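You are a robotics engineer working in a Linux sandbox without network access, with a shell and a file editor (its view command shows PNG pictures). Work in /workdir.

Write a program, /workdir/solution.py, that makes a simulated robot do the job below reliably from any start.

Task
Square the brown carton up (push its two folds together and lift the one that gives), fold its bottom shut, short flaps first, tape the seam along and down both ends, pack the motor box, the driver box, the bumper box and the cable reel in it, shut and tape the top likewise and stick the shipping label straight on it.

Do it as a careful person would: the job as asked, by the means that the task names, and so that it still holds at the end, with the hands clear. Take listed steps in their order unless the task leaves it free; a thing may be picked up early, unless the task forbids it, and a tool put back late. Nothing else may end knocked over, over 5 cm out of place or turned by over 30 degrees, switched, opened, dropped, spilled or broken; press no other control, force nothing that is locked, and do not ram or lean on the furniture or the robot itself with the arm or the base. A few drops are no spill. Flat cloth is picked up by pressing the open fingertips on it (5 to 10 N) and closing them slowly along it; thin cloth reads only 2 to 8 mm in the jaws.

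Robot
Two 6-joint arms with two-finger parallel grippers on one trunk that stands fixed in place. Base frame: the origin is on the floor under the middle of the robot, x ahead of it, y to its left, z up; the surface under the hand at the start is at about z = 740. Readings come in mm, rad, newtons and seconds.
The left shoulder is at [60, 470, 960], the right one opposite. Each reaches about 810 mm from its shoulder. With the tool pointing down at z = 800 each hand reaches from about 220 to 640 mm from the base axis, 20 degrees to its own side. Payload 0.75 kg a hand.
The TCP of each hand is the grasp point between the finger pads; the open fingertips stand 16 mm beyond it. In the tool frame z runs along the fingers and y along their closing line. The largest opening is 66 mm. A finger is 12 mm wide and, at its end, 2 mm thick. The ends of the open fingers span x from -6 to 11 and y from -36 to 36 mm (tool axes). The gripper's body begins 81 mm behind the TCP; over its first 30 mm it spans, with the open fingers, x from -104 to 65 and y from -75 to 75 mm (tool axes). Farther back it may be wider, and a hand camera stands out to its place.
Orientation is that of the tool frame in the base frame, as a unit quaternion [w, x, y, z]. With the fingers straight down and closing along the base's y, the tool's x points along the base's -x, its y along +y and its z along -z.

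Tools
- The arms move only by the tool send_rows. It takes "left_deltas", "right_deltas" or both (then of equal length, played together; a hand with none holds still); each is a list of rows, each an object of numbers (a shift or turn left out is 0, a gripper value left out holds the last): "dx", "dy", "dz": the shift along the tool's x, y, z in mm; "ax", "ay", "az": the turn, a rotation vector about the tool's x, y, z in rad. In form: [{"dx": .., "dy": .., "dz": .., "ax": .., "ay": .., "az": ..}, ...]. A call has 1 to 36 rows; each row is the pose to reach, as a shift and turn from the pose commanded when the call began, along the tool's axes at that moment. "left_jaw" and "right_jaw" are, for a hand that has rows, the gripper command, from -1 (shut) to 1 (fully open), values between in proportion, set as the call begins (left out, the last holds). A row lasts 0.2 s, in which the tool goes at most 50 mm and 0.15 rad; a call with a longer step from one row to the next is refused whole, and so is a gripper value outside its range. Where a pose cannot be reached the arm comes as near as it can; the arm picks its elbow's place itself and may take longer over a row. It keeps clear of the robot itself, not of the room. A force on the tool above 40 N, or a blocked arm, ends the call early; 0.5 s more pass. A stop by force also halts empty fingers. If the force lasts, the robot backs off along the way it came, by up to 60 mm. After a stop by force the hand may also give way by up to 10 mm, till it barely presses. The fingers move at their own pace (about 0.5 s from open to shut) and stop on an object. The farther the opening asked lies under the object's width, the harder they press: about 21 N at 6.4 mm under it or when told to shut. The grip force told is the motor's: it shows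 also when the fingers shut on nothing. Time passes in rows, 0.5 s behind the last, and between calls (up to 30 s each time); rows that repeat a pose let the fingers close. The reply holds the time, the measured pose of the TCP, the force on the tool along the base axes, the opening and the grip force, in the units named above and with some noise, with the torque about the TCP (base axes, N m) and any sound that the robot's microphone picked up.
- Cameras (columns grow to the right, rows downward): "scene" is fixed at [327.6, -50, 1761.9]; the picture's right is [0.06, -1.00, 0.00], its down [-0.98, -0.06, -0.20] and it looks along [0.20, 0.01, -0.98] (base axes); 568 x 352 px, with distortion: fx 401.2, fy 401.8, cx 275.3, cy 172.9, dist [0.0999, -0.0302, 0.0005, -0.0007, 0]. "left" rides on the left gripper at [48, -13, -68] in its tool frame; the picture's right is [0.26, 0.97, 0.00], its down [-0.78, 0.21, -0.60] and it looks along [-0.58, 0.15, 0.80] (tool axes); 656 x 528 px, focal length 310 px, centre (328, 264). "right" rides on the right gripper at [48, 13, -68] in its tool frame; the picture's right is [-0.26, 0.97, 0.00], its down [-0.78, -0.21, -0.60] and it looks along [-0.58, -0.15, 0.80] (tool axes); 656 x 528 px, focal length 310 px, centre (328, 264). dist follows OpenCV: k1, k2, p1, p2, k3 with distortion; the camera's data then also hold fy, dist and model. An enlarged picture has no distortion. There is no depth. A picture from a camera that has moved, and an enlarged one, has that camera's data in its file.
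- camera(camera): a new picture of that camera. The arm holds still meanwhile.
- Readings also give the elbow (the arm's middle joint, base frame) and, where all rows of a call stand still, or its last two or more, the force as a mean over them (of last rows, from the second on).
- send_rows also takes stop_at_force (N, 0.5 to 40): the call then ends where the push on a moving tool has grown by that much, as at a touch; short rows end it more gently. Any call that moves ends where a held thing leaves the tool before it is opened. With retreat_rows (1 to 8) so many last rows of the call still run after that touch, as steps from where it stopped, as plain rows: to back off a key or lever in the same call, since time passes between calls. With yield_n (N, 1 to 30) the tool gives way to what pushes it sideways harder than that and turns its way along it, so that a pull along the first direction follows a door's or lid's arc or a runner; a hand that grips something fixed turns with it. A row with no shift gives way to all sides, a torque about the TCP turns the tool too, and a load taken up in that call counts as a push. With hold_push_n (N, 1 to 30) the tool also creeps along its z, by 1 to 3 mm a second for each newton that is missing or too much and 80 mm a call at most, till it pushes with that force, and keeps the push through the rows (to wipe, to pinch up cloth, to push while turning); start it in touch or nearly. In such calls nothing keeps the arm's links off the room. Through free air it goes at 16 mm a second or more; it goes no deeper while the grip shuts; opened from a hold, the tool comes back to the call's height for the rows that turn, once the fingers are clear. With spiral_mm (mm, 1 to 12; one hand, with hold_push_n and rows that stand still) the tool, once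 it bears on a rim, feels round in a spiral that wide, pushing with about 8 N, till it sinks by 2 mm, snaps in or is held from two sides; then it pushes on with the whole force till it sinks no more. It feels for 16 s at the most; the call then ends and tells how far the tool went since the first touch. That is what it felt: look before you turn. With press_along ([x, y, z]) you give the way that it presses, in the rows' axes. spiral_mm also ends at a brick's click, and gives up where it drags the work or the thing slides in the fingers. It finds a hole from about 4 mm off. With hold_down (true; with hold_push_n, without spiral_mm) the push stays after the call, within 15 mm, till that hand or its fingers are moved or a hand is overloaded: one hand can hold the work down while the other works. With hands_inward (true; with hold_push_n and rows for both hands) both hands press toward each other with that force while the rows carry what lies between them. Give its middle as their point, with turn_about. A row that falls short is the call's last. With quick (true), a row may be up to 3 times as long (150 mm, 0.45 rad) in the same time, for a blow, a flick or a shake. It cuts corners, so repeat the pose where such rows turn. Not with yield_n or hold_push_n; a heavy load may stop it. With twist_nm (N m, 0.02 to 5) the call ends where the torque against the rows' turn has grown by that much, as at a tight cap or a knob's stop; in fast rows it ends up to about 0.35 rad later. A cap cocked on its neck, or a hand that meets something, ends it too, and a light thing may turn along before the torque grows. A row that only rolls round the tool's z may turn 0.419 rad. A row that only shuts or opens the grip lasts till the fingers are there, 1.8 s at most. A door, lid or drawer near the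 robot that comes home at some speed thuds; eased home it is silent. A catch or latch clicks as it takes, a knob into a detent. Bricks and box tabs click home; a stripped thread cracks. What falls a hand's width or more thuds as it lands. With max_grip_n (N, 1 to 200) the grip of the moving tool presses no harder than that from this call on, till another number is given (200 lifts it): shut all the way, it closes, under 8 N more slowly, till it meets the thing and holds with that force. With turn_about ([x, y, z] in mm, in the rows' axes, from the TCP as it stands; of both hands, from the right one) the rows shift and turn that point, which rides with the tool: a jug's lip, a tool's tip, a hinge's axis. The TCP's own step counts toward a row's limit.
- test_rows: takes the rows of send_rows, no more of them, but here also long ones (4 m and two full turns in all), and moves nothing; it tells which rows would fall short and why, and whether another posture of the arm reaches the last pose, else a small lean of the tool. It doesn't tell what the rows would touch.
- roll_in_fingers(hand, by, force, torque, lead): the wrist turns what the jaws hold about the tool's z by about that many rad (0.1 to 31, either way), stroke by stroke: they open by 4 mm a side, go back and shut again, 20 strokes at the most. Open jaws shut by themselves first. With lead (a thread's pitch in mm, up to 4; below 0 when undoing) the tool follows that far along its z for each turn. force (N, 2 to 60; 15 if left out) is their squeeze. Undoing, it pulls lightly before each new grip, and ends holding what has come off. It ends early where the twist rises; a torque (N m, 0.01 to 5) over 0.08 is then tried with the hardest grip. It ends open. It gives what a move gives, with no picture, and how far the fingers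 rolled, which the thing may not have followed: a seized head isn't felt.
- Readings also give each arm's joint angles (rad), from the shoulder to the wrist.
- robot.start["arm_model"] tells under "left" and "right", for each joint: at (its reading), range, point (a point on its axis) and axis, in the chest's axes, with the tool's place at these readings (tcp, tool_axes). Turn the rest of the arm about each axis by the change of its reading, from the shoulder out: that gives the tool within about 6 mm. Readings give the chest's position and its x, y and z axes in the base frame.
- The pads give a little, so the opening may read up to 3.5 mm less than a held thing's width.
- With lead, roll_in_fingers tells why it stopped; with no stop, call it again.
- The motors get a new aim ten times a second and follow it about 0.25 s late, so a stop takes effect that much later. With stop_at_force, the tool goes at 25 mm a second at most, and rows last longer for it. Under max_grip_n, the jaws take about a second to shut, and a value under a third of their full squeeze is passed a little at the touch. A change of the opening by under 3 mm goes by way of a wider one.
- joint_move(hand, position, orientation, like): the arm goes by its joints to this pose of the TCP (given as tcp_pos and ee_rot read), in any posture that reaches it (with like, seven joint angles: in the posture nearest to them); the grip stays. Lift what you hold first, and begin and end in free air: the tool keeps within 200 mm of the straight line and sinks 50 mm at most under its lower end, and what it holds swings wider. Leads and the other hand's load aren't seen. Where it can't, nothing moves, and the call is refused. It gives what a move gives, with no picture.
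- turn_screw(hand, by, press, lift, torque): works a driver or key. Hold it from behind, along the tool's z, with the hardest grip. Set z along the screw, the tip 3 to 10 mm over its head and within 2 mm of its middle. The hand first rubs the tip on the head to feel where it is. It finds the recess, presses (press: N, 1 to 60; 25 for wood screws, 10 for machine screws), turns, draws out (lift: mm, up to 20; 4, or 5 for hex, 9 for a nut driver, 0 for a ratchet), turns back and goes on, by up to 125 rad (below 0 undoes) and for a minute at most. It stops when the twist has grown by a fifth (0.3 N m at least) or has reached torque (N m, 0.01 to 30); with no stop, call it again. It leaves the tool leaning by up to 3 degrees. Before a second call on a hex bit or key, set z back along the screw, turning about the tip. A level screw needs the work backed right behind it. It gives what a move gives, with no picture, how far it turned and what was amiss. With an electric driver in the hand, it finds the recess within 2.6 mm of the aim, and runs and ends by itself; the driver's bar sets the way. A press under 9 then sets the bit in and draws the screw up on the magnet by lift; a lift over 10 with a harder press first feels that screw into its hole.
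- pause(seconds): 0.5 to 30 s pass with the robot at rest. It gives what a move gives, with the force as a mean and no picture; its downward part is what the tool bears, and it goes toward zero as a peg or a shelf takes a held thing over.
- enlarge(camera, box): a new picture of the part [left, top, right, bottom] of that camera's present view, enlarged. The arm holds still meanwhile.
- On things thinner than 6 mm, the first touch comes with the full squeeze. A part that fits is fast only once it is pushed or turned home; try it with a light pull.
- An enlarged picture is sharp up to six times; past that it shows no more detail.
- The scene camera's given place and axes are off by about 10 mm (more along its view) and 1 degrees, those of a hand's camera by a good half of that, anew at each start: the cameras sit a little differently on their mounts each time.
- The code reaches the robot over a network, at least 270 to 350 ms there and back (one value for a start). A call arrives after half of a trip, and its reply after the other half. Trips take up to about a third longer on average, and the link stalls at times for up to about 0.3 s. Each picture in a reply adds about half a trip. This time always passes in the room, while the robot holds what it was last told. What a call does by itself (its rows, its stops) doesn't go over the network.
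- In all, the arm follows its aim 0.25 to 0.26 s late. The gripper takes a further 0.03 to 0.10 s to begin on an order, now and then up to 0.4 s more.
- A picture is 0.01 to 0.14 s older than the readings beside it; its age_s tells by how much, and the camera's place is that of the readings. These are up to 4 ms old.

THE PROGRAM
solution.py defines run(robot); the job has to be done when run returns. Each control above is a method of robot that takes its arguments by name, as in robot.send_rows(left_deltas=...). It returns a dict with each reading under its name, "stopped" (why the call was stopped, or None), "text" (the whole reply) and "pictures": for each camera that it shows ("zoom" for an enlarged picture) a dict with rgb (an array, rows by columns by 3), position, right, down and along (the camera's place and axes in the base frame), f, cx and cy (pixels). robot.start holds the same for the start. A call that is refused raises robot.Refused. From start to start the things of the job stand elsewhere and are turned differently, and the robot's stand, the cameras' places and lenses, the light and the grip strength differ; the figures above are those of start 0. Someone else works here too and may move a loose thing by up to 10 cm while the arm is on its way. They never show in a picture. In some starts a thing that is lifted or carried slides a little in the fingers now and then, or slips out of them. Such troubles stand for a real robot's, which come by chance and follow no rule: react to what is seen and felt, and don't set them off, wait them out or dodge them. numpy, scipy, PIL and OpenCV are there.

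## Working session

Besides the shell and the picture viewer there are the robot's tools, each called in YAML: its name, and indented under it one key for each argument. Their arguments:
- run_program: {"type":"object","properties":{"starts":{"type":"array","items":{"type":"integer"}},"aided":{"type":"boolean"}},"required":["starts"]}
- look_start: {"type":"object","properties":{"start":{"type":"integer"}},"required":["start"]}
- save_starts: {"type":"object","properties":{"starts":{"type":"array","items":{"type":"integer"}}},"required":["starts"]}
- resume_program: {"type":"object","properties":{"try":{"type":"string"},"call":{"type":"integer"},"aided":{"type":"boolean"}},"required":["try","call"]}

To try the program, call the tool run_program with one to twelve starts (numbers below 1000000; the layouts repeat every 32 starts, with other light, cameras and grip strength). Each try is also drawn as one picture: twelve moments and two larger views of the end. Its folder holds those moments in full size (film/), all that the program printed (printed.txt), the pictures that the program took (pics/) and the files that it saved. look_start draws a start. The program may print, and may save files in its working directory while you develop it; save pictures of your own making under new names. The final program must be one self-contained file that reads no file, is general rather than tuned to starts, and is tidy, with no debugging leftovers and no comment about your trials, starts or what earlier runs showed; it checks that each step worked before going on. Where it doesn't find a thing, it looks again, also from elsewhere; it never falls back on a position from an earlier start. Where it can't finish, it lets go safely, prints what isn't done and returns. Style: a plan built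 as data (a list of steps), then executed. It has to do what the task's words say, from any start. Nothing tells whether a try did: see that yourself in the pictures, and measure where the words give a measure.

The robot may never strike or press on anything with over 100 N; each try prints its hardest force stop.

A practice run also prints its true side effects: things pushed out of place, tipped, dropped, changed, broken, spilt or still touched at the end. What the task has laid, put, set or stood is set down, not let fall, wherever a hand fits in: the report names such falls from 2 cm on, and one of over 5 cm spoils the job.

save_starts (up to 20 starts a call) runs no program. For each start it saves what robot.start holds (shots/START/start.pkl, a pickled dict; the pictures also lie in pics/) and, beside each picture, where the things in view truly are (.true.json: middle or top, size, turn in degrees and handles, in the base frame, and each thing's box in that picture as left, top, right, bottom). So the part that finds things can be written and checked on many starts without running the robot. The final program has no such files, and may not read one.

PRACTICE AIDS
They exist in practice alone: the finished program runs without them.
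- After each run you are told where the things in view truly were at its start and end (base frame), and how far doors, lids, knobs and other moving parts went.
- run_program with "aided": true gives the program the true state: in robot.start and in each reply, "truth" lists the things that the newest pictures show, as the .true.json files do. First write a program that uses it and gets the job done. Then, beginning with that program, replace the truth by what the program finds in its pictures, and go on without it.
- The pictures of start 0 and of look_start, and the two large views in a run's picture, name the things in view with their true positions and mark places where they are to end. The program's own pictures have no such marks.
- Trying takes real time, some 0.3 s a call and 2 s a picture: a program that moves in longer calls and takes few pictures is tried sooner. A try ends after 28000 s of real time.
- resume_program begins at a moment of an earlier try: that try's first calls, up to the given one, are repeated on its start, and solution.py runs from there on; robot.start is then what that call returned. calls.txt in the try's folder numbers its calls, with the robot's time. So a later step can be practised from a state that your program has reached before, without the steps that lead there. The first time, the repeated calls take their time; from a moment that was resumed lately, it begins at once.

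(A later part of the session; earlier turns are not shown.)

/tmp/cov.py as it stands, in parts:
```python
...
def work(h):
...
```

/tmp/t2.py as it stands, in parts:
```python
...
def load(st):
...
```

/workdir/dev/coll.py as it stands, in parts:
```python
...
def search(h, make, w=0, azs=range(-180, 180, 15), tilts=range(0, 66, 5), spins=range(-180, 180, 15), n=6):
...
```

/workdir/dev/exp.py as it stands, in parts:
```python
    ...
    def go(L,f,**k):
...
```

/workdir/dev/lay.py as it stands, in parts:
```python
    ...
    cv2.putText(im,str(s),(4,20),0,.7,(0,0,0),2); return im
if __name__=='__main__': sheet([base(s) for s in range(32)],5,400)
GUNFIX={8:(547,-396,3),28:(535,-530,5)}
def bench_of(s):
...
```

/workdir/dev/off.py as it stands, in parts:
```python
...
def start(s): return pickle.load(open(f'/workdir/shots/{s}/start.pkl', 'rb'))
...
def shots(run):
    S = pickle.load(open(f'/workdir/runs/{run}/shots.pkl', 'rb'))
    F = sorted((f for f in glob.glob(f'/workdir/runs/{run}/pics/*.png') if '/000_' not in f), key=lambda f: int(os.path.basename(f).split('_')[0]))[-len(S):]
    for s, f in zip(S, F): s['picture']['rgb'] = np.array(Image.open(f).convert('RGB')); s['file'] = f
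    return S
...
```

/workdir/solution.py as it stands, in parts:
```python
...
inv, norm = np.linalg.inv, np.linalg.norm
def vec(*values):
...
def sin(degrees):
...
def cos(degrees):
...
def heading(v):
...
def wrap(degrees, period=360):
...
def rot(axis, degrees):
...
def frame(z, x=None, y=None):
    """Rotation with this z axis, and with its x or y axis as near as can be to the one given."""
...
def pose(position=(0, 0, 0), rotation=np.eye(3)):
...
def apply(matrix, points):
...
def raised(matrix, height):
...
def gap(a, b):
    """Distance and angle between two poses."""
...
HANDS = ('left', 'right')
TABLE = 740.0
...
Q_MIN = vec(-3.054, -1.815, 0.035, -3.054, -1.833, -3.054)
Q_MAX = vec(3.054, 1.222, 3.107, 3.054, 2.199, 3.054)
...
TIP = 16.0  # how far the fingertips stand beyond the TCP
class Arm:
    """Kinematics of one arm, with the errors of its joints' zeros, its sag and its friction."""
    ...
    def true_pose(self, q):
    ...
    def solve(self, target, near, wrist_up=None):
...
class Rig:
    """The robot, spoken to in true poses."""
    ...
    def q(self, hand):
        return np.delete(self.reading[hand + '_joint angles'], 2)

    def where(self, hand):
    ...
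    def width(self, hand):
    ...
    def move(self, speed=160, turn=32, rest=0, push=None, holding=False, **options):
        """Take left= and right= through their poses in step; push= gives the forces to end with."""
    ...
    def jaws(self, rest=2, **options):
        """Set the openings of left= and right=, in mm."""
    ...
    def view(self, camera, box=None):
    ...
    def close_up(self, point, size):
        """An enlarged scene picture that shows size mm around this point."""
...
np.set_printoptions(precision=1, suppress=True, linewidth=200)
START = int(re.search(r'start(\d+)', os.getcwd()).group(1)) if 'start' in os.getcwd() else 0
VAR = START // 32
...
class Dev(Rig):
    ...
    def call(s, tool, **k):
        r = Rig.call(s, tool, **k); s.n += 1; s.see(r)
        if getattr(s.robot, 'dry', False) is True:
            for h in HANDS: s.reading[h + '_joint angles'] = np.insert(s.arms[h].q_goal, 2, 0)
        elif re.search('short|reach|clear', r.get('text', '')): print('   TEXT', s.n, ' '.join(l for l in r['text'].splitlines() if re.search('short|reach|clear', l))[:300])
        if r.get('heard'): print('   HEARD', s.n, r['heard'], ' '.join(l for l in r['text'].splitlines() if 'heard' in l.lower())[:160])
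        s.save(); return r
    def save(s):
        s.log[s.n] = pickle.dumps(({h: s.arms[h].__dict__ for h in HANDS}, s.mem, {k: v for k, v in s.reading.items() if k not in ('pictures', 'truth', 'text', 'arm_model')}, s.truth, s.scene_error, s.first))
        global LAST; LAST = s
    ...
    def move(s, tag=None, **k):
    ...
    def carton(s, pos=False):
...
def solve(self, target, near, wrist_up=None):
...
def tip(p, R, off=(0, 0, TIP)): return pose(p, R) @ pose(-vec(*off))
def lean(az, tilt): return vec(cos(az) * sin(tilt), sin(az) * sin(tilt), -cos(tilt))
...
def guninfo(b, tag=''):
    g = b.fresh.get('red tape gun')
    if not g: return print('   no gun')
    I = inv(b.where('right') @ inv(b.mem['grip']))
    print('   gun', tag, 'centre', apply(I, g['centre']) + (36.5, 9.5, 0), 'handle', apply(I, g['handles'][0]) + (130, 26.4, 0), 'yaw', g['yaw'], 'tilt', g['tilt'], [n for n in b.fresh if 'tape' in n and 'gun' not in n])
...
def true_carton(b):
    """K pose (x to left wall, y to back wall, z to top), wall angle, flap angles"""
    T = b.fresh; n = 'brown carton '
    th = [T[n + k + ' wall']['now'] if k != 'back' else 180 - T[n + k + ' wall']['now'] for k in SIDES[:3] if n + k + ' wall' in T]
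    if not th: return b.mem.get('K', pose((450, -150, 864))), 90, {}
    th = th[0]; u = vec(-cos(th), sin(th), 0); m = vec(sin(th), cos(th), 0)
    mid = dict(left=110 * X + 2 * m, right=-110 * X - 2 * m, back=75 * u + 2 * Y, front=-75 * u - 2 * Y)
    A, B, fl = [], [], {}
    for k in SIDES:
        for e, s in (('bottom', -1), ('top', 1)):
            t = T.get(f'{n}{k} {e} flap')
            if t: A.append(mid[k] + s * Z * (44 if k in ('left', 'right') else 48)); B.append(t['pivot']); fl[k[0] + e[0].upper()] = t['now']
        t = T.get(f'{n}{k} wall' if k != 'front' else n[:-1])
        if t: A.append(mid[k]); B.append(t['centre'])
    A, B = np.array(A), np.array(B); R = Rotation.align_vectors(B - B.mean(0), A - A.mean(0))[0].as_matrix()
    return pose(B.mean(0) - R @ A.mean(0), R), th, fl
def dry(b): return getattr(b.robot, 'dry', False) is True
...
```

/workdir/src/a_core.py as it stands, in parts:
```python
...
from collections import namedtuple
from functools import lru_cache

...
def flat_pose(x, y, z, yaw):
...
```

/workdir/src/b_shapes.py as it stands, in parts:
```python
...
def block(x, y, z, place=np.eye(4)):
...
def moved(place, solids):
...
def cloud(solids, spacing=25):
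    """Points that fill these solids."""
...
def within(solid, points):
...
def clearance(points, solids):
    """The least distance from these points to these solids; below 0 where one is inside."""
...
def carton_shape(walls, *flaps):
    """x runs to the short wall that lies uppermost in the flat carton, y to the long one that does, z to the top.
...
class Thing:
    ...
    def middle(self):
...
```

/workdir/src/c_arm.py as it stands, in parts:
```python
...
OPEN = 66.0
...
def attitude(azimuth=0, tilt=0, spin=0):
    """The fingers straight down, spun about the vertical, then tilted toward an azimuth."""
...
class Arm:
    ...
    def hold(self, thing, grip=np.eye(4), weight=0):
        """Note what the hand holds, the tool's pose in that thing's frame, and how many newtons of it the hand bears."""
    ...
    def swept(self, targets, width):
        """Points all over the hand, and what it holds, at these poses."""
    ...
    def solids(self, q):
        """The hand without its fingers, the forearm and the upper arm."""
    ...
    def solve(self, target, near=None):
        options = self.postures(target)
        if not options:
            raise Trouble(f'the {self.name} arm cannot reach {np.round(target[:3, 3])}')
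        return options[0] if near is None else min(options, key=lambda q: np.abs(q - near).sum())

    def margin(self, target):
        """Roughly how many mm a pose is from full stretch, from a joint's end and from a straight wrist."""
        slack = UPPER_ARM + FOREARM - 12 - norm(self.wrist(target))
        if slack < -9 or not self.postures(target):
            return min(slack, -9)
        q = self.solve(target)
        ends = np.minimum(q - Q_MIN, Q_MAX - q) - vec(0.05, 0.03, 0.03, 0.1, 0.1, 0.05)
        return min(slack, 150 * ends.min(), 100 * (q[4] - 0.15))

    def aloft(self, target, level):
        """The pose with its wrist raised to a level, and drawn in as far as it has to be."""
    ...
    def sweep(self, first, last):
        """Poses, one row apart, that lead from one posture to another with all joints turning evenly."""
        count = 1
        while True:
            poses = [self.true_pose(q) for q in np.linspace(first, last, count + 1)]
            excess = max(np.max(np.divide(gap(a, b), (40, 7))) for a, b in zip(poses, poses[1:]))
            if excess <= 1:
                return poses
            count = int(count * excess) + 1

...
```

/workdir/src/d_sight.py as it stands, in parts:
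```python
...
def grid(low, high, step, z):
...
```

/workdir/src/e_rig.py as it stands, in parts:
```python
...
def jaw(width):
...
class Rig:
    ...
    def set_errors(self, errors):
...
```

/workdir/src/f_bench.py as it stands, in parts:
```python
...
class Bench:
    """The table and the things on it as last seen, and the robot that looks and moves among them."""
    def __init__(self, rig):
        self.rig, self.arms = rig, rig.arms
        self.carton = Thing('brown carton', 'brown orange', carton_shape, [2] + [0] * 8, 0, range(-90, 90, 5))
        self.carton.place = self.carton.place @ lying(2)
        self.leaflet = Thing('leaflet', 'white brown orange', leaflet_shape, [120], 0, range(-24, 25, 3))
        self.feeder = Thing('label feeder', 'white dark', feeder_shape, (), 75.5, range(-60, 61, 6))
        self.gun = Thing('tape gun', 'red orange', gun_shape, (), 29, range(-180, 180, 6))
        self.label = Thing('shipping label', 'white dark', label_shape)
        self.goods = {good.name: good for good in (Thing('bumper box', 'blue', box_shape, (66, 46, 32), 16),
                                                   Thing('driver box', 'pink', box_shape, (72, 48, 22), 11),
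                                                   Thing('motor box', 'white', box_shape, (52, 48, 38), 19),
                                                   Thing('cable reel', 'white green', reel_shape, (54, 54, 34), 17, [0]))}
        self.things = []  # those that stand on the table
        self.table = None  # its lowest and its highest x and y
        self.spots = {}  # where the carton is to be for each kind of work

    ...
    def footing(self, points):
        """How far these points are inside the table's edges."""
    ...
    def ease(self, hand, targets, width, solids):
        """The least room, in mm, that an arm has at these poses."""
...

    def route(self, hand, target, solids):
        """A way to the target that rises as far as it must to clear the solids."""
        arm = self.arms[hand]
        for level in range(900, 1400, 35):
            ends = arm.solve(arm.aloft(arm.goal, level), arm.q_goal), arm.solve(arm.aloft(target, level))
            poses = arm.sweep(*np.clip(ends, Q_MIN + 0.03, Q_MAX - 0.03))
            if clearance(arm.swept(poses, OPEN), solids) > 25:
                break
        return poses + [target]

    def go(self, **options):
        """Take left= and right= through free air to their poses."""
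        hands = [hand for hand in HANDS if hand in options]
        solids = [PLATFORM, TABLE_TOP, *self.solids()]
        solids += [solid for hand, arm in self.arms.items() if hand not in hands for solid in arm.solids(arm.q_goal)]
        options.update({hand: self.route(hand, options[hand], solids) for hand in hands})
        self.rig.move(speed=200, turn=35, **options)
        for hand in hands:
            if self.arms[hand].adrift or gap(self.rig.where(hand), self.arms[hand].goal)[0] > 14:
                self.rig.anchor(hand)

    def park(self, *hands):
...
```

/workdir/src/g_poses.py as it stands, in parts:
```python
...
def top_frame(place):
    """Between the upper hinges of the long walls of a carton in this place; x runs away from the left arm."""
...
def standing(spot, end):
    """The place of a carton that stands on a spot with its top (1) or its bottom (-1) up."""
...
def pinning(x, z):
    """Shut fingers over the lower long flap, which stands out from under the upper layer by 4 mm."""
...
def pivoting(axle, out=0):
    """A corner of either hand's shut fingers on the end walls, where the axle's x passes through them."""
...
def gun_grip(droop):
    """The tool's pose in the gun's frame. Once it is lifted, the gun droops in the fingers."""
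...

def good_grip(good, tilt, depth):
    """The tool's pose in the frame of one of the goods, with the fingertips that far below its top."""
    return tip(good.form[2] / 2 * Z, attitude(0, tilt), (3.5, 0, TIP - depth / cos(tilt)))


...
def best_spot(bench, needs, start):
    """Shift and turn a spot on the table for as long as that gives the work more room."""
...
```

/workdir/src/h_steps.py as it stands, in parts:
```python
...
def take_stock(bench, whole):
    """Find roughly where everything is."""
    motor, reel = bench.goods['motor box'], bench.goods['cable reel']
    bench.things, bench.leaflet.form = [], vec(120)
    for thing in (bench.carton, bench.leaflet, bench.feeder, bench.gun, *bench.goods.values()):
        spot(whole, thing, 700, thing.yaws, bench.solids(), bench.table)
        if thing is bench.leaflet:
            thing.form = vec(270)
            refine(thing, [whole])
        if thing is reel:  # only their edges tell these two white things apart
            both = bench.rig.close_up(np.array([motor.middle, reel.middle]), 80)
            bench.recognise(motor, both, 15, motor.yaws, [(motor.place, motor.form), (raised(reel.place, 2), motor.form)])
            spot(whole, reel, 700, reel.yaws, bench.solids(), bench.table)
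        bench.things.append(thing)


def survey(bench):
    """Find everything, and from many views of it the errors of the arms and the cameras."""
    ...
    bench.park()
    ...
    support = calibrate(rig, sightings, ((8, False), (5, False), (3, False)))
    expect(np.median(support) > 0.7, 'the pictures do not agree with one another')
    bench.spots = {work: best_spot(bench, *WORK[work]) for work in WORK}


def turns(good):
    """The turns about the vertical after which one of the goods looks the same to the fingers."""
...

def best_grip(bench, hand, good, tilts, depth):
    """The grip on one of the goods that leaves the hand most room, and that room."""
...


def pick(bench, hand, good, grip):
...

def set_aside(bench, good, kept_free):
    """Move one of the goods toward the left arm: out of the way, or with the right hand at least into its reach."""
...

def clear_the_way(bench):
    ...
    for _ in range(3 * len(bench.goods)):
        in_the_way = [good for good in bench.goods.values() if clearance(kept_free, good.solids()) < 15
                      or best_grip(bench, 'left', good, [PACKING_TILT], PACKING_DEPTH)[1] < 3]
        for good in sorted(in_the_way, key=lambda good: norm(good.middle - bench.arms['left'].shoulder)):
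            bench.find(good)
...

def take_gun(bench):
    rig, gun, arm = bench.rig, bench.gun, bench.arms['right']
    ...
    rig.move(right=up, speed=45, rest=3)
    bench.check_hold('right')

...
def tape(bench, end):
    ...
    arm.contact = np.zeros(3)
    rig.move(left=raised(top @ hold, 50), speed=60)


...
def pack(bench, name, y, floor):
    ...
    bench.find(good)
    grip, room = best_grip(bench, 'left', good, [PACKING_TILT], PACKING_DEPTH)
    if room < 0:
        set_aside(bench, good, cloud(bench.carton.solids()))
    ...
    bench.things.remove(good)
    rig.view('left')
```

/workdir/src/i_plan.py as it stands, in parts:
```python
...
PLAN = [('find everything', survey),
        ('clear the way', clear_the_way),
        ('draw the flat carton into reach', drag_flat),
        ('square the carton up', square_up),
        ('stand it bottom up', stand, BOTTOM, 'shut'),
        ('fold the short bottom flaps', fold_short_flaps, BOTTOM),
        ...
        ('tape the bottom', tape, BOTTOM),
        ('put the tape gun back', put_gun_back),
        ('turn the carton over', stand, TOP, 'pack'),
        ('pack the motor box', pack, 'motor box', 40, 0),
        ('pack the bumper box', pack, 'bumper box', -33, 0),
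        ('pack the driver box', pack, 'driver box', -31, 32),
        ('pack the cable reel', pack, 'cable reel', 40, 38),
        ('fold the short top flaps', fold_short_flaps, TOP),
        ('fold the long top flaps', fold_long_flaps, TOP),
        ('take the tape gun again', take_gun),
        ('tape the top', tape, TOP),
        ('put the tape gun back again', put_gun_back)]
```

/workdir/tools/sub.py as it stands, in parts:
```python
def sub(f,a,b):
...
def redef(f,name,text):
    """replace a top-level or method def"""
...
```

```bash
cd /workdir; cp dev/dbg.py dev/dbg_old.py; python3 - <<'E'
exec(open('tools/sub.py').read())
sub('c','''        return options[0] if near is None else min(options, key=lambda q: np.abs(q - near).sum())
''','''        if near is None:
            return options[int(abs(options[0][3]) > 2.6)]
        return min(options, key=lambda q: np.abs(q - near).sum())
''')
sub('c','100 * (q[4] - 0.15))','100 * (abs(q[4]) - 0.15))')
sub('f','arm.solve(arm.aloft(target, level))\n','arm.solve(arm.aloft(target, level), arm.solve(target))\n')
sub('f','gap(self.rig.where(hand), self.arms[hand].goal)[0] > 14','np.abs(self.rig.q(hand) - self.arms[hand].q_goal).max() > 0.06')
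sub('g','''def good_grip(''','''LABEL_GRIP = tip((-42, 0, 0), frame(lean(0, 62), y=Z), (3.5, 0, TIP))


def smoothing(x, z):
    """Both open fingertips across the label."""
    return tip((x, 0, z), attitude(180, 35), (3.5, 0, TIP))


def good_grip(''')
sub('h',"    rig.view('left')\n",'''

# ---------------------------------------------------------------- steps: the label

def take_label(bench):
    rig, feeder = bench.rig, bench.feeder
    bench.park('right')
    bench.find(feeder)
    bench.go(left=feeder.place @ pose(-32 * X) @ LABEL_GRIP, left_jaw=jaw(23), rest=1)
    rig.move(left=feeder.place @ LABEL_GRIP, speed=40)
    rig.jaws(left=0, rest=3)
    rig.move(left=[feeder.place @ pose((x, 0, z)) @ LABEL_GRIP for x, z in ((0, 15), (0, 40), (-40, 80))], speed=40)
    bench.arms['left'].hold(bench.label, pose(-42 * X, rot(Y, -41)) @ pose(42 * X) @ LABEL_GRIP)


def stick_label(bench):
    """Its hanging end lands first. The right hand holds it down while the left one slides out from under it."""
    rig = bench.rig
    bench.find(bench.carton)
    spot, press = top_frame(bench.carton.place) @ pose((0, -28, 2)), dict(right=-6 * Z)
    arc = [spot @ pose((99 - 97 * cos(angle), 0, 97 * sin(angle))) @ LABEL_GRIP for angle in (42, 34, 26, 18, 10, 2)]
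    bench.go(left=raised(arc[0], 25), right=spot @ smoothing(90, 50), right_jaw=jaw(44))
    rig.move(left=arc, speed=25)
    rig.move(right=[spot @ smoothing(50, 30), spot @ smoothing(50, 6)], speed=60)
    rig.move(right=spot @ smoothing(50, 0), speed=8, push=press)
    rig.move(right=spot @ smoothing(-10, 0), speed=30, push=press)
    bench.arms['left'].hold(None)
    rig.jaws(left=6)
    rig.move(left=[spot @ pose((x, 0, z)) @ LABEL_GRIP for x, z in ((-45, 8), (-70, 50))], speed=30)
    rig.move(right=spot @ smoothing(-54, 0), speed=30, push=press)
    rig.move(right=spot @ smoothing(-54, 50), speed=60)
''')
sub('i',"""put_gun_back)]""","""put_gun_back),
        ('take the label', take_label),
        ('stick the label on', stick_label),
        ('take the hands away', Bench.park)]


def withdraw(bench):
    \"\"\"Take both hands off the work.\"\"\"
    rig = bench.rig
    rig.move(**{hand: raised(arm.goal, 30) for hand, arm in bench.arms.items()}, speed=60)
    bench.park()


def run(robot):
    bench = Bench(Rig(robot))
    for number, (name, step, *arguments) in enumerate(PLAN):
        for attempt in range(3):
            try:
                if attempt:
                    withdraw(bench)
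                step(bench, *arguments)
                break
            except (Trouble, robot.Refused) as trouble:
                print(f'Could not {name}: {trouble}')
        else:
            print('Not done: ' + '; '.join(name for name, *_ in PLAN[number:]))
            return
    print('Done.')""")
E
cat > dev/dbg.py <<'E'


# ================= development helpers
import os, pickle, time, sys, traceback
np.set_printoptions(precision=1, suppress=True, linewidth=200)
START = int(re.search(r'start(\d+)', os.getcwd()).group(1)) if 'start' in os.getcwd() else 0
class G: n = 0; truth = {}; fresh = {}; shots = []; marks = {}; bench = None; resume = {}; loud = (); stop = 99; step = ''; tries = 3; k = 0; dry = False; fails = 0
def ints(v): return str(np.round(v).astype(int).tolist()).replace(' ', '')
def fl(v): return str(np.round(np.asarray(v, float), 1).tolist()).replace(' ', '')
def log(*a): open('log.txt', 'a').write(' '.join(map(str, a)) + '\n')
def say(*a): print(*a); log(*a)
def slim(r): return {a: b for a, b in r.items() if a not in ('pictures', 'truth', 'text', 'arm_model')}
def see(r):
    if r.get('truth'): G.fresh = {t['name']: t for t in r['truth']}; G.truth.update(G.fresh)
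def wrapm(cls, name):
    old = getattr(cls, name)
    def deco(f): setattr(cls, name, lambda *a, **k: f(old, *a, **k))
    return deco
def caller():
    for f in traceback.extract_stack()[::-1]:
        if f.name not in ('caller', '_', '<lambda>', 'move', 'go', 'jaws', 'park', 'call', 'view', 'close_up', 'glances', 'find', 'recognise'): return f'{f.name}:{f.lineno}'
@wrapm(Rig, 'call')
def _(old, s, tool, **k):
    r = old(s, tool, **k); G.n += 1; see(r)
    for c, p in (r.get('pictures') or {}).items():
        G.shots.append(dict(n=G.n, camera=k.get('camera', c), picture={a: b for a, b in p.items() if a != 'rgb'}, reading=slim(s.reading), truth=r.get('truth'), state=state(), by=caller()))
        log(f'   PIC {len(G.shots)} n={G.n}', k.get('camera'), caller())
    if re.search('short|reach|clear', r.get('text', '')): say('   TEXT', G.n, caller(), ' '.join(l for l in r['text'].splitlines() if re.search('short|reach|clear', l))[:200])
    if r.get('stopped'): say('   STOPPED', G.n, caller(), r['stopped'][:160])
    if r.get('heard'): log('   HEARD', G.n, r['heard'])
    return r
@wrapm(Rig, 'move')
def _(old, s, **k):
    try: return old(s, **k)
    finally:
        o = f"  [{G.n} t={s.reading['time']:.0f}] {caller()}"
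        for h in HANDS:
            if h in k: m = s.where(h); o += f" |{h[0]} {ints(m[:3,3])} e{fl(m[:3,3]-s.arms[h].goal[:3,3])} F{ints(s.reading[h+'_ft_force'])} w{s.width(h):.0f}"
        log(o)
SIDES = ('left', 'back', 'right', 'front')
def true_carton(T):
    n = 'brown carton '
    th = [T[n + k + ' wall']['now'] if k != 'back' else 180 - T[n + k + ' wall']['now'] for k in SIDES[:3] if n + k + ' wall' in T]
    if not th: return None, None
    th = th[0]; u = vec(-cos(th), sin(th), 0); m = vec(sin(th), cos(th), 0)
    mid = dict(left=110 * X + 2 * m, right=-110 * X - 2 * m, back=75 * u + 2 * Y, front=-75 * u - 2 * Y)
    A, B, form = [], [], vec(th, *[np.nan] * 8)
    for i, k in enumerate(SIDES):
        for e, s in (('bottom', -1), ('top', 1)):
            t = T.get(f'{n}{k} {e} flap')
            if t: A.append(mid[k] + s * Z * (44 if k in ('left', 'right') else 48)); B.append(t['pivot']); form[3 + 2 * s + i] = t['now']
        t = T.get(f'{n}{k} wall' if k != 'front' else n[:-1])
        if t: A.append(mid[k]); B.append(t['centre'])
    A, B = np.array(A), np.array(B); R = Rotation.align_vectors(B - B.mean(0), A - A.mean(0))[0].as_matrix()
    return pose(B.mean(0) - R @ A.mean(0), R), form
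def versus(thing, T=None):
    T = G.fresh if T is None else T
    o = f'{thing.name} {ints(thing.middle)}'
    if thing.shape is carton_shape:
        K, form = true_carton(T); o += f' h{heading(thing.place[:, 0]):.0f} {ints(thing.form)}'
        if K is not None: o += f' ERR {fl(thing.middle - K[:3, 3])} {gap(K, thing.place)[1]:.1f}deg z{fl(K[:3, 2])} true {ints(np.nan_to_num(form, nan=-99))}'
        return o
    t = T.get('red tape gun' if thing.shape is gun_shape else 'shipping label' if thing.shape is feeder_shape else thing.name)
    if not t: return o
    c = apply(thing.place, (-36.5, -9.5, 0)) if thing.shape is gun_shape else thing.middle
    return o + f" ERR {fl(c - t['centre'])} yaw {wrap(heading(thing.place[:, 0]) - (t.get('yaw') or 0), 90):.0f} tilt {t.get('tilt')}"
@wrapm(Bench, 'recognise')
def _(old, s, thing, view, *a, **k):
    r = old(s, thing, view, *a, **k); log(f'   SEEN {view.camera} {r:.2f}', versus(thing)); return r
@wrapm(Bench, 'check_hold')
def _(old, s, hand):
    a = s.arms[hand]; g = a.grip; r = old(s, hand); log('   HOLD', fl(a.grip[:3, 3] - g[:3, 3]), f'{gap(a.grip, g)[1]:.1f}deg', versus(a.thing)); return r
def every(b): return {t.name: t for t in (b.carton, b.leaflet, b.feeder, b.gun, b.label, *b.goods.values())}
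def state():
    b = G.bench
    if b is None: return None
    return pickle.dumps(dict(n=G.n, truth=G.truth, things={n: (t.place, t.form) for n, t in every(b).items()}, on=[t.name for t in b.things],
        bench={k: v for k, v in b.__dict__.items() if k not in ('rig', 'arms', 'carton', 'leaflet', 'feeder', 'gun', 'label', 'goods', 'things')},
        errors=b.rig.errors, tones=b.rig.table_tones, reading=slim(b.rig.reading), scene=G.scene,
        arms={h: dict({k: a.__dict__[k] for k in ('goal', 'q_goal', 'sent', 'rub', 'push', 'contact', 'adrift', 'grip', 'weight')}, thing=a.thing and a.thing.name) for h, a in b.arms.items()}))
def restore(b, d):
    T = every(b); G.n, G.truth = d['n'], d['truth']
    for n, (p, f) in d['things'].items(): T[n].place, T[n].form = p, f
    b.things = [T[n] for n in d['on']]; b.__dict__.update(d['bench']); b.rig.reading = d['reading']; b.rig.set_errors(d['errors']); b.rig.table_tones = d['tones']
    for h, a in d['arms'].items(): b.arms[h].__dict__.update(a, thing=T.get(a['thing']))
class Stop(Exception): pass
def peek(b, tag='', thing=None):
    thing = thing or b.carton; b.close_up(thing); say('   PEEK', tag, versus(thing), [n for n in G.fresh if 'tape' in n and 'gun' not in n] or '')
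_run, FULL = run, list(PLAN)
def run(robot):
    first, d = 0, None
    if START in G.resume:
        name, first = G.resume[START]; G.marks = pickle.load(open(f'/workdir/runs/{name}_start{START}/marks.pkl', 'rb')); d = pickle.loads(G.marks[first])
        G.marks = {k: v for k, v in G.marks.items() if k <= first}
        robot.start.setdefault('pictures', {})['scene'] = dict(d['scene'], rgb=np.zeros((352, 568, 3), np.uint8))
        for k, v in d['reading'].items(): robot.start.setdefault(k, v)
    G.scene = {k: v for k, v in robot.start['pictures']['scene'].items() if k != 'rgb'}; see(robot.start)
    def staged(k, name, step):
        def f(bench, *a):
            if G.bench is None:
                G.bench = bench
                if d: restore(bench, d)
            G.marks.setdefault(k, state()); G.step, G.k = name, k
            if k >= G.stop or G.fails >= G.tries: raise Stop()
            say(f"== {k} {name} call {G.n} t={bench.rig.reading['time']:.0f}")
            try: step(bench, *a)
            except Exception as e: G.fails += 1; log('FAILED', e); raise
        return f
    PLAN[:] = [(name, staged(k, name, step), *a) for k, (name, step, *a) in enumerate(FULL)][first:]
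    try: _run(robot)
    except Stop: say('stopped at', G.k, 'call', G.n)
    except Exception: say('\n'.join(l[:170] for l in traceback.format_exc().splitlines() if l.strip()[:1] not in '^~')[-900:])
    if not G.dry: pickle.dump(G.shots, open('shots.pkl', 'wb')); pickle.dump(G.marks, open('marks.pkl', 'wb'))
    print(' ' * 3000)
E
cat > tools/dry.py <<'E'
# kinematic dry run of the plan: dry.py [layouts]
import sys
exec(open('/workdir/dev/lay.py').read().replace("if __name__=='__main__'","if 0"))
import traceback
def caller():
    for f in traceback.extract_stack()[::-1]:
        if f.filename.endswith(('h_steps.py','i_plan.py')): return f'{f.name}:{f.lineno}'
class Mock:
    class Refused(Exception): pass
    def __getattr__(s,n):
        def f(**k):
            W['t']+=0.35+k.get('seconds',0.5)+0.2*len(k.get('left_deltas') or k.get('right_deltas') or []); W['n']+=1
            r=dict(B.rig.reading,stopped=None,heard=['rip'])
            for h,a in B.arms.items():
                r[h+'_joint angles']=np.insert(a.q_goal,2,0)
                if h+'_jaw' in k: r[h+'_width']=(k[h+'_jaw']+1)*33 or (48 if 'pick' in caller() else 22 if 'take_gun' in caller() else 0)
            return r
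        return f
def note(kind,v,lim):
    k=(kind,caller())
    if v<lim: N[k]=min(N.get(k,1e9),v)
_cmd=Arm.command
def command(a,q,push):
    if B:
        note('jump '+a.name[0],-np.abs(q-a.q_goal).max(),-.6); note(f'limit {a.name[0]}{np.minimum(q-Q_MIN,Q_MAX-q).argmin()}',np.minimum(q-Q_MIN,Q_MAX-q).min(),.02)
        P=a.swept([a.true_pose(q)],B.rig.width(a.name)); o=B.arms['left' if a.name=='right' else 'right']
        note('plat '+a.name[0],clearance(np.vstack([P,cloud(a.solids(q)[-2:-1],60)]),[PLATFORM]),-8)
        for t in B.things:
            if t is not a.thing and t is not o.thing and norm(t.middle-P.mean(0))<520:
                own=t is B.carton or (t is B.gun and 'gun' in caller()) or (t is B.feeder and 'take_label' in caller()) or (t.name in B.goods and caller()[:3] in('pic','put'))
                note(f'{a.name[0]}-{t.name}',clearance(apply(a.true_pose(q),a.body_points) if own else P,t.solids()),3)
        R.setdefault(a.name,[]).append((P,a.solids(q)))
    return _cmd(a,q,push)
Arm.command=command
_call=Rig.call
def call(r,tool,**k):
    if R:
        n=max(map(len,R.values()))
        for h,a in B.arms.items(): R.setdefault(h,[(a.swept([a.goal],r.width(h)),a.solids(a.q_goal))]*n)
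        for (p,s),(p2,s2) in zip(R['left'],R['right']):
            if norm(p.mean(0)-p2.mean(0))<600: note('arms',min(clearance(p,s2),clearance(p2,s)),22)
        R.clear()
    return _call(r,tool,**k)
Rig.call=call
def find(b,t,states=None,**k):
    W['t']+=1
    if states: t.place,t.form=states[0]
Bench.find=find
for n in 'confirm check_hold'.split(): setattr(Bench,n,lambda *a,**k:None)
exec(open('/workdir/dev/stubs.py').read())
def expect(c,m):
    if not c and m not in OKAY: note('EXPECT '+m,0,1)
def survey_(b):
    b.park(); b.spots={w:best_spot(b,*WORK[w]) for w in WORK}
PLAN[0]=('survey',survey_)
for s in [int(x) for x in sys.argv[1:]] or range(32):
    B=None; b=bench_of(s); b.rig.robot=Mock(); B=b; N={}; R={}; W=dict(t=0,n=0); picks=0
    for name,step,*a in PLAN:
        try: step(b,*a)
        except Trouble as e: N[('TROUBLE '+str(e),name+' '+' '.join(f'{f.name}:{f.lineno}' for f in traceback.extract_tb(e.__traceback__) if 'h_steps' in f.filename))]=0
    print(s,f"t={W['t']:.0f} n={W['n']}",'; '.join(f'{k[0]}@{k[1]} {v:.2g}' for k,v in N.items()),flush=True)
E
cat > dev/stubs.py <<'E'
OKAY=()
E
cat > tools/mk.sh <<'E'
#!/bin/bash
# solution.py = src + dev helpers + stdin
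cd /workdir; cat src/[a-y]_*.py dev/dbg.py > solution.py; tee dev/exp.py >> solution.py; python3 -c "import solution" && python3 -m pyflakes solution.py 2>/dev/null | grep -v "redefinition\|imported but" | head
E
time python3 tools/dry.py 10
```

```text
Traceback (most recent call last):
  File "/workdir/tools/dry.py", line 59, in <module>
    try: step(b,*a)
         ~~~~^^^^^^
  File "/workdir/tools/dry.py", line 54, in survey_
    b.park(); b.spots={w:best_spot(b,*WORK[w]) for w in WORK}
    ~~~~~~^^
  File "/workdir/src/f_bench.py", line 67, in park
    self.go(**{hand: pose((250, 580 * self.arms[hand].side, 1080), attitude()) for hand in hands or HANDS})
    ~~~~~~~^^^^^^^^^^^^^^^^^^^^^^^^^^^^^^^^^^^^^^^^^^^^^^^^^^^^^^^^^^^^^^^^^^^^^^^^^^^^^^^^^^^^^^^^^^^^^^^^
  File "/workdir/src/f_bench.py", line 61, in go
    self.rig.move(speed=200, turn=35, **options)
    ~~~~~~~~~~~~~^^^^^^^^^^^^^^^^^^^^^^^^^^^^^^^
  File "/workdir/src/e_rig.py", line 70, in move
    wanted = arm.command(arm.solve(arm.goal, arm.q_goal), arm.push)
  File "/workdir/tools/dry.py", line 30, in command
    own=t is B.carton or (t is B.gun and 'gun' in caller()) or (t is B.feeder and 'take_label' in caller()) or (t.name in B.goods and caller()[:3] in('pic','put'))
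                                                                                  ^^^^^^^^^^^^^^^^^^^^^^^^
TypeError: argument of type 'NoneType' is not iterable

real	0m0.569s
user	0m0.468s
sys	0m0.059s
```

```bash
cd /workdir; sed -i "s/return f'{f.name}:{f.lineno}'$/return f'{f.name}:{f.lineno}'\n    return '-'/" tools/dry.py; time python3 tools/dry.py 10 | tr ';' '\n'
```

```text
10 t=953 n=338 jump r@stand:221 -0.96
 r-brown carton@fold_short_flaps:250 -1.4
 r-brown carton@fold_short_flaps:251 -1.8
 r-brown carton@fold_short_flaps:253 -1
 r-brown carton@fold_short_flaps:254 -1.3
 r-brown carton@fold_short_flaps:256 0.2
 r-brown carton@fold_short_flaps:257 0.2
 r-brown carton@fold_long_flaps:270 -2
 l-brown carton@fold_long_flaps:270 0.41
 arms@fold_long_flaps:270 15
 r-brown carton@fold_long_flaps:273 -2
 arms@fold_long_flaps:273 21
 arms@tape:336 18
 arms@put_gun_back:348 -12
 plat l@stand:222 -17
 r-brown carton@stand:226 -2
 r-brown carton@stand:227 -1.8
 r-brown carton@stand:228 -1.9
 jump l@pick:71 -0.68
 TROUBLE the bumper box lay where the left hand could not take it@pack the bumper box pack:371 0
 l-brown carton@stand:226 -1.9
 plat l@stand:228 -11
real	0m22.306s
user	0m22.101s
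sys	0m0.097s
```

```bash
cd /workdir; python3 - <<'E'
exec(open('tools/sub.py').read())
sub('tools/dry.py',"""                note(f'{a.name[0]}-{t.name}',clearance(apply(a.true_pose(q),a.body_points) if own else P,t.solids()),3)
""","""                Q=apply(a.true_pose(q),FINE_BODY[a.name]) if own else P; S=t.solids(); c=clearance(Q,S)
                if c<3:
                    j=np.argmin([clearance(Q,[x]) for x in S]); Q=Q[(np.abs(within(S[j],Q))-S[j].half).max(1)<3]; i=np.argmin([clearance(x[None],[S[j]]) for x in Q]); p=apply(inv(a.true_pose(q)),Q[i])
                    part=[n for n,x in zip(('rail','wrist','cam','back'),a.body) if clearance(p[None],[x])<.1] or ['fing']
                    note(f'{a.name[0]}.{part[0]}-{t.name.split()[-1]}{j}',c,3)
""")
sub('tools/dry.py',"_cmd=Arm.command","FINE_BODY={h:cloud(Arm(h).body,12) for h in HANDS}\n_cmd=Arm.command")
sub('tools/dry.py',"note('jump '+a.name[0],","note(f'jump {a.name[0]}{np.round(q[3:],1)}',")
E
python3 tools/dry.py 10 | tr ';' '\n'; grep -n "roof\|def crease\|straddle" runs/038_start10/solution.py | head; sed -n 1,30p dev/coll.py
```

```text
10 t=953 n=338 jump r[2.  0.2 0.2]@stand:221 -0.96
 r.cam-carton10@fold_short_flaps:250 0.14
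 r.rail-carton7@fold_short_flaps:250 -0.94
 r.cam-carton10@fold_short_flaps:251 0.2
 r.rail-carton7@fold_short_flaps:251 -0.13
 r.rail-carton7@fold_short_flaps:253 -0.77
 r.rail-carton7@fold_short_flaps:254 -1.3
 r.cam-carton10@fold_short_flaps:256 0.2
 r.wrist-carton7@fold_short_flaps:256 -0.51
 r.cam-carton10@fold_short_flaps:257 0.2
 r.rail-carton7@fold_short_flaps:257 1.7
 r.rail-carton1@fold_short_flaps:250 -0.94
 r.rail-carton1@fold_short_flaps:251 -0.13
 r.cam-carton1@fold_short_flaps:253 -1
 r.rail-carton1@fold_short_flaps:254 -1.3
 r.wrist-carton1@fold_short_flaps:256 -0.51
 r.cam-carton1@fold_short_flaps:257 1.5
 r.rail-carton10@fold_long_flaps:270 -2
 l.rail-carton4@fold_long_flaps:270 -0.89
 arms@fold_long_flaps:270 15
 l.rail-carton4@fold_long_flaps:273 1.8
 r.rail-carton10@fold_long_flaps:273 -2
 arms@fold_long_flaps:273 21
 arms@tape:336 18
 arms@put_gun_back:348 -12
 plat l@stand:222 -17
 r.rail-carton9@stand:226 -2
 r.rail-carton10@stand:226 -2
 r.back-carton7@stand:226 -2
 r.wrist-carton7@stand:226 -2
 r.back-carton10@stand:226 -2
 r.back-carton6@stand:226 -2
 r.back-carton4@stand:226 -1.9
 r.wrist-carton6@stand:226 -2
 r.wrist-carton7@stand:227 -2
 r.rail-carton4@stand:228 -2
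 r.rail-carton7@stand:228 -2
 jump l[-1.2  0.2  0.9]@pick:71 -0.68
 l.back-carton11@put:85 -1.5
 l.back-carton11@put:88 -1.5
 TROUBLE the bumper box lay where the left hand could not take it@pack the bumper box pack:371 0
 l.rail-carton2@stand:226 -2
 l.rail-carton5@stand:226 -1.9
 plat l@stand:228 -11
 r.cam-carton5@fold_short_flaps:250 0.14
 r.rail-carton8@fold_short_flaps:250 -0.94
 r.cam-carton5@fold_short_flaps:251 0.2
 r.rail-carton8@fold_short_flaps:251 -0.13
 r.rail-carton8@fold_short_flaps:253 -0.77
 r.rail-carton8@fold_short_flaps:254 -1.3
 r.wrist-carton8@fold_short_flaps:254 -1.3
 r.cam-carton5@fold_short_flaps:256 0.2
 r.wrist-carton8@fold_short_flaps:256 -0.51
 r.cam-carton5@fold_short_flaps:257 0.2
 r.rail-carton8@fold_short_flaps:257 1.7
 r.rail-carton2@fold_short_flaps:250 -0.94
 r.rail-carton2@fold_short_flaps:251 -0.13
 r.cam-carton2@fold_short_flaps:253 -1
 r.wrist-carton2@fold_short_flaps:254 -1.3
 r.rail-carton2@fold_short_flaps:254 -0.46
 r.wrist-carton2@fold_short_flaps:256 -0.51
 r.cam-carton2@fold_short_flaps:257 1.5
 r.rail-carton5@fold_long_flaps:270 -2
 l.rail-carton11@fold_long_flaps:270 -0.89
 l.rail-carton11@fold_long_flaps:273 1.8
 r.rail-carton5@fold_long_flaps:273 -2
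# offline clearance tools; exec after src
import itertools
exec(open('/workdir/src/a_core.py').read())
np.set_printoptions(precision=1, suppress=True, linewidth=200)
def tip(p, R, off=(0, 0, TIP)): return pose(p, R) @ pose(-vec(*off))
def lean(az, tilt): return vec(cos(az) * sin(tilt), sin(az) * sin(tilt), -cos(tilt))
DOWN = frame(-Z, y=Y)
def hand(az, tilt, spin): return rot(vec(sin(az), -cos(az), 0), tilt) @ rot(Z, spin) @ DOWN
def block(x, y, z, M=np.eye(4)):
    lo, hi = np.array([x, y, z], float).T
    return M @ pose((lo + hi) / 2), np.abs(hi - lo) / 2
def hand_blocks(h, w):
    s = 1 if h == 'left' else -1
    B = [block((-20, 20), (-76, 76), (-96, -70)), block((40, 65), (-13 * s - 14, -13 * s + 14), (-92, -68)), block((20, 50), (-13 * s - 6, -13 * s + 6), (-105, -80)),
         block((-115, -45), (-26, 26), (-135, -90)), block((-60, -20), (-15, 15), (-150, -110)), block((-24, 24), (-32, 32), (-220, -96))]
    for k in (1, -1):
        for d in (25, 40, 55, 70, 86): B.append(block((-min(30, 5 + .4 * d), min(30, 7 + .38 * d)), (k * w / 2, k * (w / 2 + min(32, 2 + .445 * d))), (16 - d - 2, 16 - d + 2)))
    return B
def surface(B, step=12):
    P = []
    for M, h in B:
        g = np.array(list(itertools.product(*[np.linspace(-1, 1, max(2, int(2 * v / step) + 2)) for v in h])))
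        P.append(apply(M, g[(np.abs(g) == 1).sum(1) >= 2] * h))
    return np.vstack(P)
def sdf(P, B):
    o = 1e9
    for M, h in B:
        d = np.abs((P - M[:3, 3]) @ M[:3, :3]) - h
        o = min(o, (norm(np.maximum(d, 0), axis=1) + np.minimum(d.max(1), 0)).min())
    return o
```

```bash
cd /workdir; python3 - <<'E'
exec(open('tools/sub.py').read())
sub('c',"block((-115, -45), (-26, 26), (-135, -90))","block((-112, -45), (-22, 22), (-140, -97))")
sub('c',"""            excess = max(np.max(np.divide(gap(a, b), (40, 7))) for a, b in zip(poses, poses[1:]))
""","""            excess = max(np.max(np.divide(gap(a, b), (40, 7))) for a, b in zip(poses, poses[1:]))
""")
sub('c',"        count = 1\n        while True:","        count = 1 + int(np.abs(last - first).max() / 0.2)\n        while True:")
redef('f','route','''
    def route(self, hand, target, solids):
        """A way to the target that rises as far as it must to clear the solids."""
        arm, ways = self.arms[hand], []
        for level in range(900, 1300, 35):
            ends = [arm.solve(arm.aloft(end, level), q) for end, q in ((arm.goal, arm.q_goal), (target, arm.solve(target)))]
            poses = arm.sweep(*np.clip(ends, Q_MIN + 0.03, Q_MAX - 0.03))
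            room = clearance(arm.swept(poses, OPEN), solids)
            ways.append((min(room, 25) + level / 200 * (1 if room < 0 else -1), poses + [target]))
            if room > 25:
                break
        return max(ways, key=lambda way: way[0])[1]
''')
redef('h','best_grip','''
def best_grip(bench, hand, good, tilts, depth, solids):
    """The grip on one of the goods that leaves the hand most room among these solids, and that room."""
    options = [(turn @ good_grip(good, tilt, depth), 15 - abs(tilt) / 10) for turn in turns(good) for tilt in tilts]
    rooms = [min(enough, bench.ease(hand, [raised(good.place @ grip, up) for up in (0, 60)], OPEN, solids))
             for grip, enough in options]
    return options[np.argmax(rooms)][0], max(rooms)


def packing_grip(bench, good):
    """The same for the grip that it is packed with, once the carton stands by."""
    carton = moved(standing(bench.spots['pack'], 1), carton_shape(90, *[90] * 4, *[-8] * 4))
    return best_grip(bench, 'left', good, [PACKING_TILT], PACKING_DEPTH, bench.solids(good, bench.carton) + carton)
''')
redef('h','set_aside','''
def handy(bench, good, kept_free, room):
    return clearance(kept_free, good.solids()) > 12 + room and packing_grip(bench, good)[1] > room


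def set_aside(bench, good, kept_free):
    """Move one of the goods toward the left arm: to a handy place, or with the right hand at least into its reach."""
    others, shoulder, trial = bench.solids(good), bench.arms['left'].shoulder, copy(good)
    points = [point for point in grid((300, -100), (560, 480), 20, good.middle[2]).reshape(-1, 3)
              if bench.footing(point) > 50 and clearance(point[None], others) > 60]
    for hand in HANDS:
        grip, room = best_grip(bench, hand, good, (0, 15, -15, 28, -28, -40), min(good.form[2] - 8, 22), others)
        for point in sorted(points, key=lambda point: norm(point - shoulder)) if room > 0 else []:
            for turn in (0, 180, 45, -45, 135, -135, 90, -90):
                place = trial.place = flat_pose(*point, heading(point - shoulder) + turn)
                if (bench.ease(hand, [raised(place @ grip, up) for up in (0, 50)], OPEN, others) > 5
                        and (hand == 'right' or handy(bench, trial, kept_free, 10))):
                    pick(bench, hand, good, grip)
                    bench.go(**{hand: raised(place @ grip, 50)})
                    put(bench, hand, [raised(place, 50), place])
                    return True
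    return False
''')
sub('h',"""        in_the_way = [good for good in bench.goods.values() if clearance(kept_free, good.solids()) < 15
                      or best_grip(bench, 'left', good, [PACKING_TILT], PACKING_DEPTH)[1] < 3]
""","""        in_the_way = [good for good in bench.goods.values() if not handy(bench, good, kept_free, 3)]
""")
sub('h',"    grip, room = best_grip(bench, 'left', good, [PACKING_TILT], PACKING_DEPTH)\n","    grip, room = packing_grip(bench, good)\n")
sub('h',"    rig.move(left=raised(top @ hold, 50), speed=60)\n","    rig.move(left=raised(top @ pose(40 * Y) @ hold, 50), speed=60)\n    bench.park('left')\n")
sub('a',"from functools","from copy import copy\nfrom functools")
sub('tools/dry.py',"                if c<3:\n","                if c<3 and not(t is B.carton and caller()[:5] in('fold_','stand','squar','drag_') and not any(f.name=='go' for f in traceback.extract_stack())):\n")
E
(python3 tools/dry.py 10 0 1 2 3 4 5 6 > /tmp/d1.txt &  python3 tools/dry.py 7 8 9 11 12 13 14 15 > /tmp/d2.txt; wait); cat /tmp/d1.txt /tmp/d2.txt | cut -c1-700
```

```text
10 t=757 n=250 jump r[2.  0.2 0.3]@stand:230 -0.98; plat l@stand:231 -17; jump l[-1.2  0.2  0.9]@pick:77 -0.68; l.back-carton5@put:91 2.9; l.back-carton5@put:94 2.9; plat l@stand:237 -11
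0 t=785 n=256 l.back-carton5@put:91 2.9; l.back-carton5@put:94 2.9; jump l[ 1.4 -0.1 -2.9]@stick_label:410 -0.79
1 t=720 n=239 jump r[ 1.2 -0.   1.3]@stand:235 -0.65; jump r[ 2.3 -0.   0.2]@stand:235 -1.1; jump r[0.4 0.1 2. ]@stand:235 -2.5; plat l@stand:231 -18; plat l@stand:235 -10; l.fing-feeder0@pick:79 2.7; l.back-carton5@put:91 2.9; l.back-carton5@put:94 2.9; plat l@stand:237 -12
2 t=760 n=252 l.fing-feeder0@pick:79 2.8; plat l@stand:231 -18; plat l@stand:235 -10; jump l[-0.7  0.1  0.3]@pick:77 -1.9; l.back-carton5@put:91 2.9; l.back-carton5@put:94 2.9; jump l[-2.2  0.1  1.8]@stand:230 -1.3; plat l@stand:237 -12; l.wrist-carton11@take_label:398 -0.17; l.wrist-carton11@take_label:399 -0.17
3 t=771 n=251 l.fing-feeder0@set_aside:115 0.29; jump r[ 2.4 -0.2  0.1]@stand:230 -2.8; jump r[ 1.5 -0.1  1. ]@stand:230 -0.87; jump r[ 0.7 -0.2  1.8]@stand:230 -0.86; jump r[ 2.9 -0.1 -0.4]@stand:235 -0.62; jump r[0.5 0.1 1.8]@stand:235 -2.4; plat l@stand:231 -18; plat l@stand:235 -10; jump l[-1.2  0.2  0.9]@pick:77 -0.7; l.back-carton5@put:91 2.9; l.back-carton5@put:94 2.9; plat l@stand:237 -12
4 t=710 n=232 jump l[-1.2  0.2  0.9]@pick:77 -0.71; l.back-carton5@put:91 2.9; l.back-carton5@put:94 2.9; TROUBLE the driver box lay where the left hand could not take it@pack the driver box pack:381 0
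5 t=782 n=258 plat l@drag_flat:158 -16; plat l@drag_flat:159 -25; plat l@drag_flat:160 -25; plat l@drag_flat:161 -19; plat l@stand:230 -9.4; plat l@stand:231 -18; plat l@stand:235 -12; jump l[-0.8  0.1  0.5]@pick:77 -1.6; l.back-carton5@put:91 2.9; l.back-carton5@put:94 2.9; jump l[-2.1  0.1  1.7]@stand:230 -1.1; plat l@stand:237 -12
6 t=769 n=252 plat r@take_gun:299 -36; plat r@take_gun:300 -36; plat r@take_gun:303 -28; plat r@put_gun_back:361 -34; plat r@put_gun_back:363 -34; plat r@put_gun_back:364 -32; plat l@stand:231 -18; plat l@stand:235 -10; jump l[-1.2  0.2  0.9]@pick:77 -0.78; l.fing-feeder0@put:91 0.33; TROUBLE the bumper box lay where the left hand could not take it@pack the bumper box pack:381 0; plat l@stand:237 -12
7 t=767 n=251 plat l@drag_flat:159 -11; plat l@drag_flat:160 -11; plat l@drag_flat:161 -9.3; limit r5@stand:230 -0.039; jump r[ 1.6 -0.1  0.9]@stand:230 -2.2; jump r[ 0.6 -0.1  1.9]@stand:230 -0.98; jump r[ 3.  -0.1 -0.6]@stand:235 -0.67; limit r3@stand:235 0.012; jump r[0.6 0.1 1.8]@stand:235 -2.5; plat l@stand:230 -9.4; plat l@stand:231 -18; plat l@stand:235 -12; l.back-carton5@put:91 2.9; l.back-carton5@put:94 2.9; plat l@stand:237 -12
8 t=710 n=238 jump r[-0.7 -0.1  3.1]@stand:230 -1.5; limit r5@stand:230 -0.021; jump r[2.2 0.1 0.2]@stand:235 -2.7; jump r[1.3 0.  1.1]@stand:235 -0.91; jump r[0.7 0.1 1.7]@stand:235 -0.62; plat l@stand:231 -17; l.back-carton5@put:91 2.9; l.back-carton5@put:94 2.9; plat l@stand:237 -11
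9 t=1007 n=332 EXPECT goods are left in the way@clear_the_way:137 0; jump r[2.  0.2 0.3]@stand:230 -0.98; plat l@stand:231 -17; TROUBLE the bumper box lay where the left hand could not take it@pack the bumper box pack:381 0; plat l@stand:237 -11
11 t=697 n=228 EXPECT goods are left in the way@clear_the_way:137 0; plat l@stand:231 -18; plat l@stand:235 -10; jump l[-1.2  0.2  1. ]@pick:77 -0.61; l.back-carton5@put:91 2.9; l.back-carton5@put:94 2.9; TROUBLE the cable reel lay where the left hand could not take it@pack the cable reel pack:381 0; plat l@stand:237 -12
12 t=784 n=259 jump r[2.  0.2 0.2]@stand:230 -1.1; plat l@stand:231 -17; jump l[-1.2  0.2  0.9]@pick:77 -0.68; l.back-carton5@put:91 2.9; l.back-carton5@put:94 2.9; plat l@stand:237 -11
13 t=764 n=251 jump l[-1.2  0.2  0.9]@pick:77 -0.67; l.back-carton5@put:91 2.9; l.back-carton5@put:94 2.9
14 t=1032 n=340 plat l@stand:231 -17; jump l[-1.2  0.2  0.9]@pick:77 -0.7; TROUBLE the bumper box lay where the left hand could not take it@pack the bumper box pack:381 0; plat l@stand:237 -11
15 t=775 n=257 jump r[ 1.4 -0.   1. ]@stand:230 -1.5; jump r[ 0.1 -0.1  2.3]@stand:230 -1.3; jump r[ 2.  -0.   0.5]@stand:235 -1.3; jump r[ 2.7 -0.1 -0.2]@stand:235 -0.71; jump r[0.5 0.1 1.9]@stand:235 -2.4; plat l@stand:231 -18; plat l@stand:235 -10; jump l[-1.2  0.2  0.9]@pick:77 -0.73; l.back-carton5@put:91 2.9; l.back-carton5@put:94 2.9; plat l@stand:237 -12
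```

```bash
cd /workdir; tools/mk.sh <<'E'
G.tries = 1
def plat(b):
    rig = b.rig; P = block((-200, 175), (-800, 800), (0, 833))
    b.park()
    spot = flat_pose(420, -134, TABLE, -40)
    cases = [('left', pivoting(spot @ pose((0, 14, 88)), 15)['left'], -X), ('left', flat_pose(450, -140, TABLE, -20) @ pinning(-138, 0), -X),
             ('right', flat_pose(440, -640, 769, 0) @ gun_grip(0), -X), ('left', pose((300, 200, 760), attitude()), -X), ('left', pose((350, 200, 760), attitude(spin=-100)), -X),
             ('left', pose((120, 150, 920), attitude()), -Z), ('left', pose((400, 100, 760), attitude(-20, 45, -20)), -X)]
    for h, t, d in cases:
        a = b.arms[h]; t = pose(-40 * d) @ t
        way = a.sweep(a.q_goal, a.solve(raised(t, 100))); way = way[len(way) // 2:][:1] + way[-1:] + [pose(4 * k * d) @ t for k in range(34)]
        rows = []
        for w in way:
            s = inv(a.sent) @ w; rows.append(dict(zip(('dx', 'dy', 'dz', 'ax', 'ay', 'az'), map(float, [*s[:3, 3], *Rotation.from_matrix(s[:3, :3]).as_rotvec()]))))
        r = rig.robot.test_rows(**{h + '_deltas': rows})
        print(h, r['text'][:330].replace('\n', ' '))
        print([int(clearance(a.swept([w], 66), [P])) for w in way])
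    print({k: v for k, v in rig.robot.start.items() if k not in ('pictures', 'truth', 'arm_model', 'text') and k[:4] not in ('left', 'righ')})
if START == 42: FULL[:] = [('plat', plat)]
E
(nohup python3 tools/dry.py 16 17 18 19 20 21 22 23 24 25 26 27 28 29 30 31 > /tmp/d3.txt 2>&1 &)
```

```text
(no output)
```

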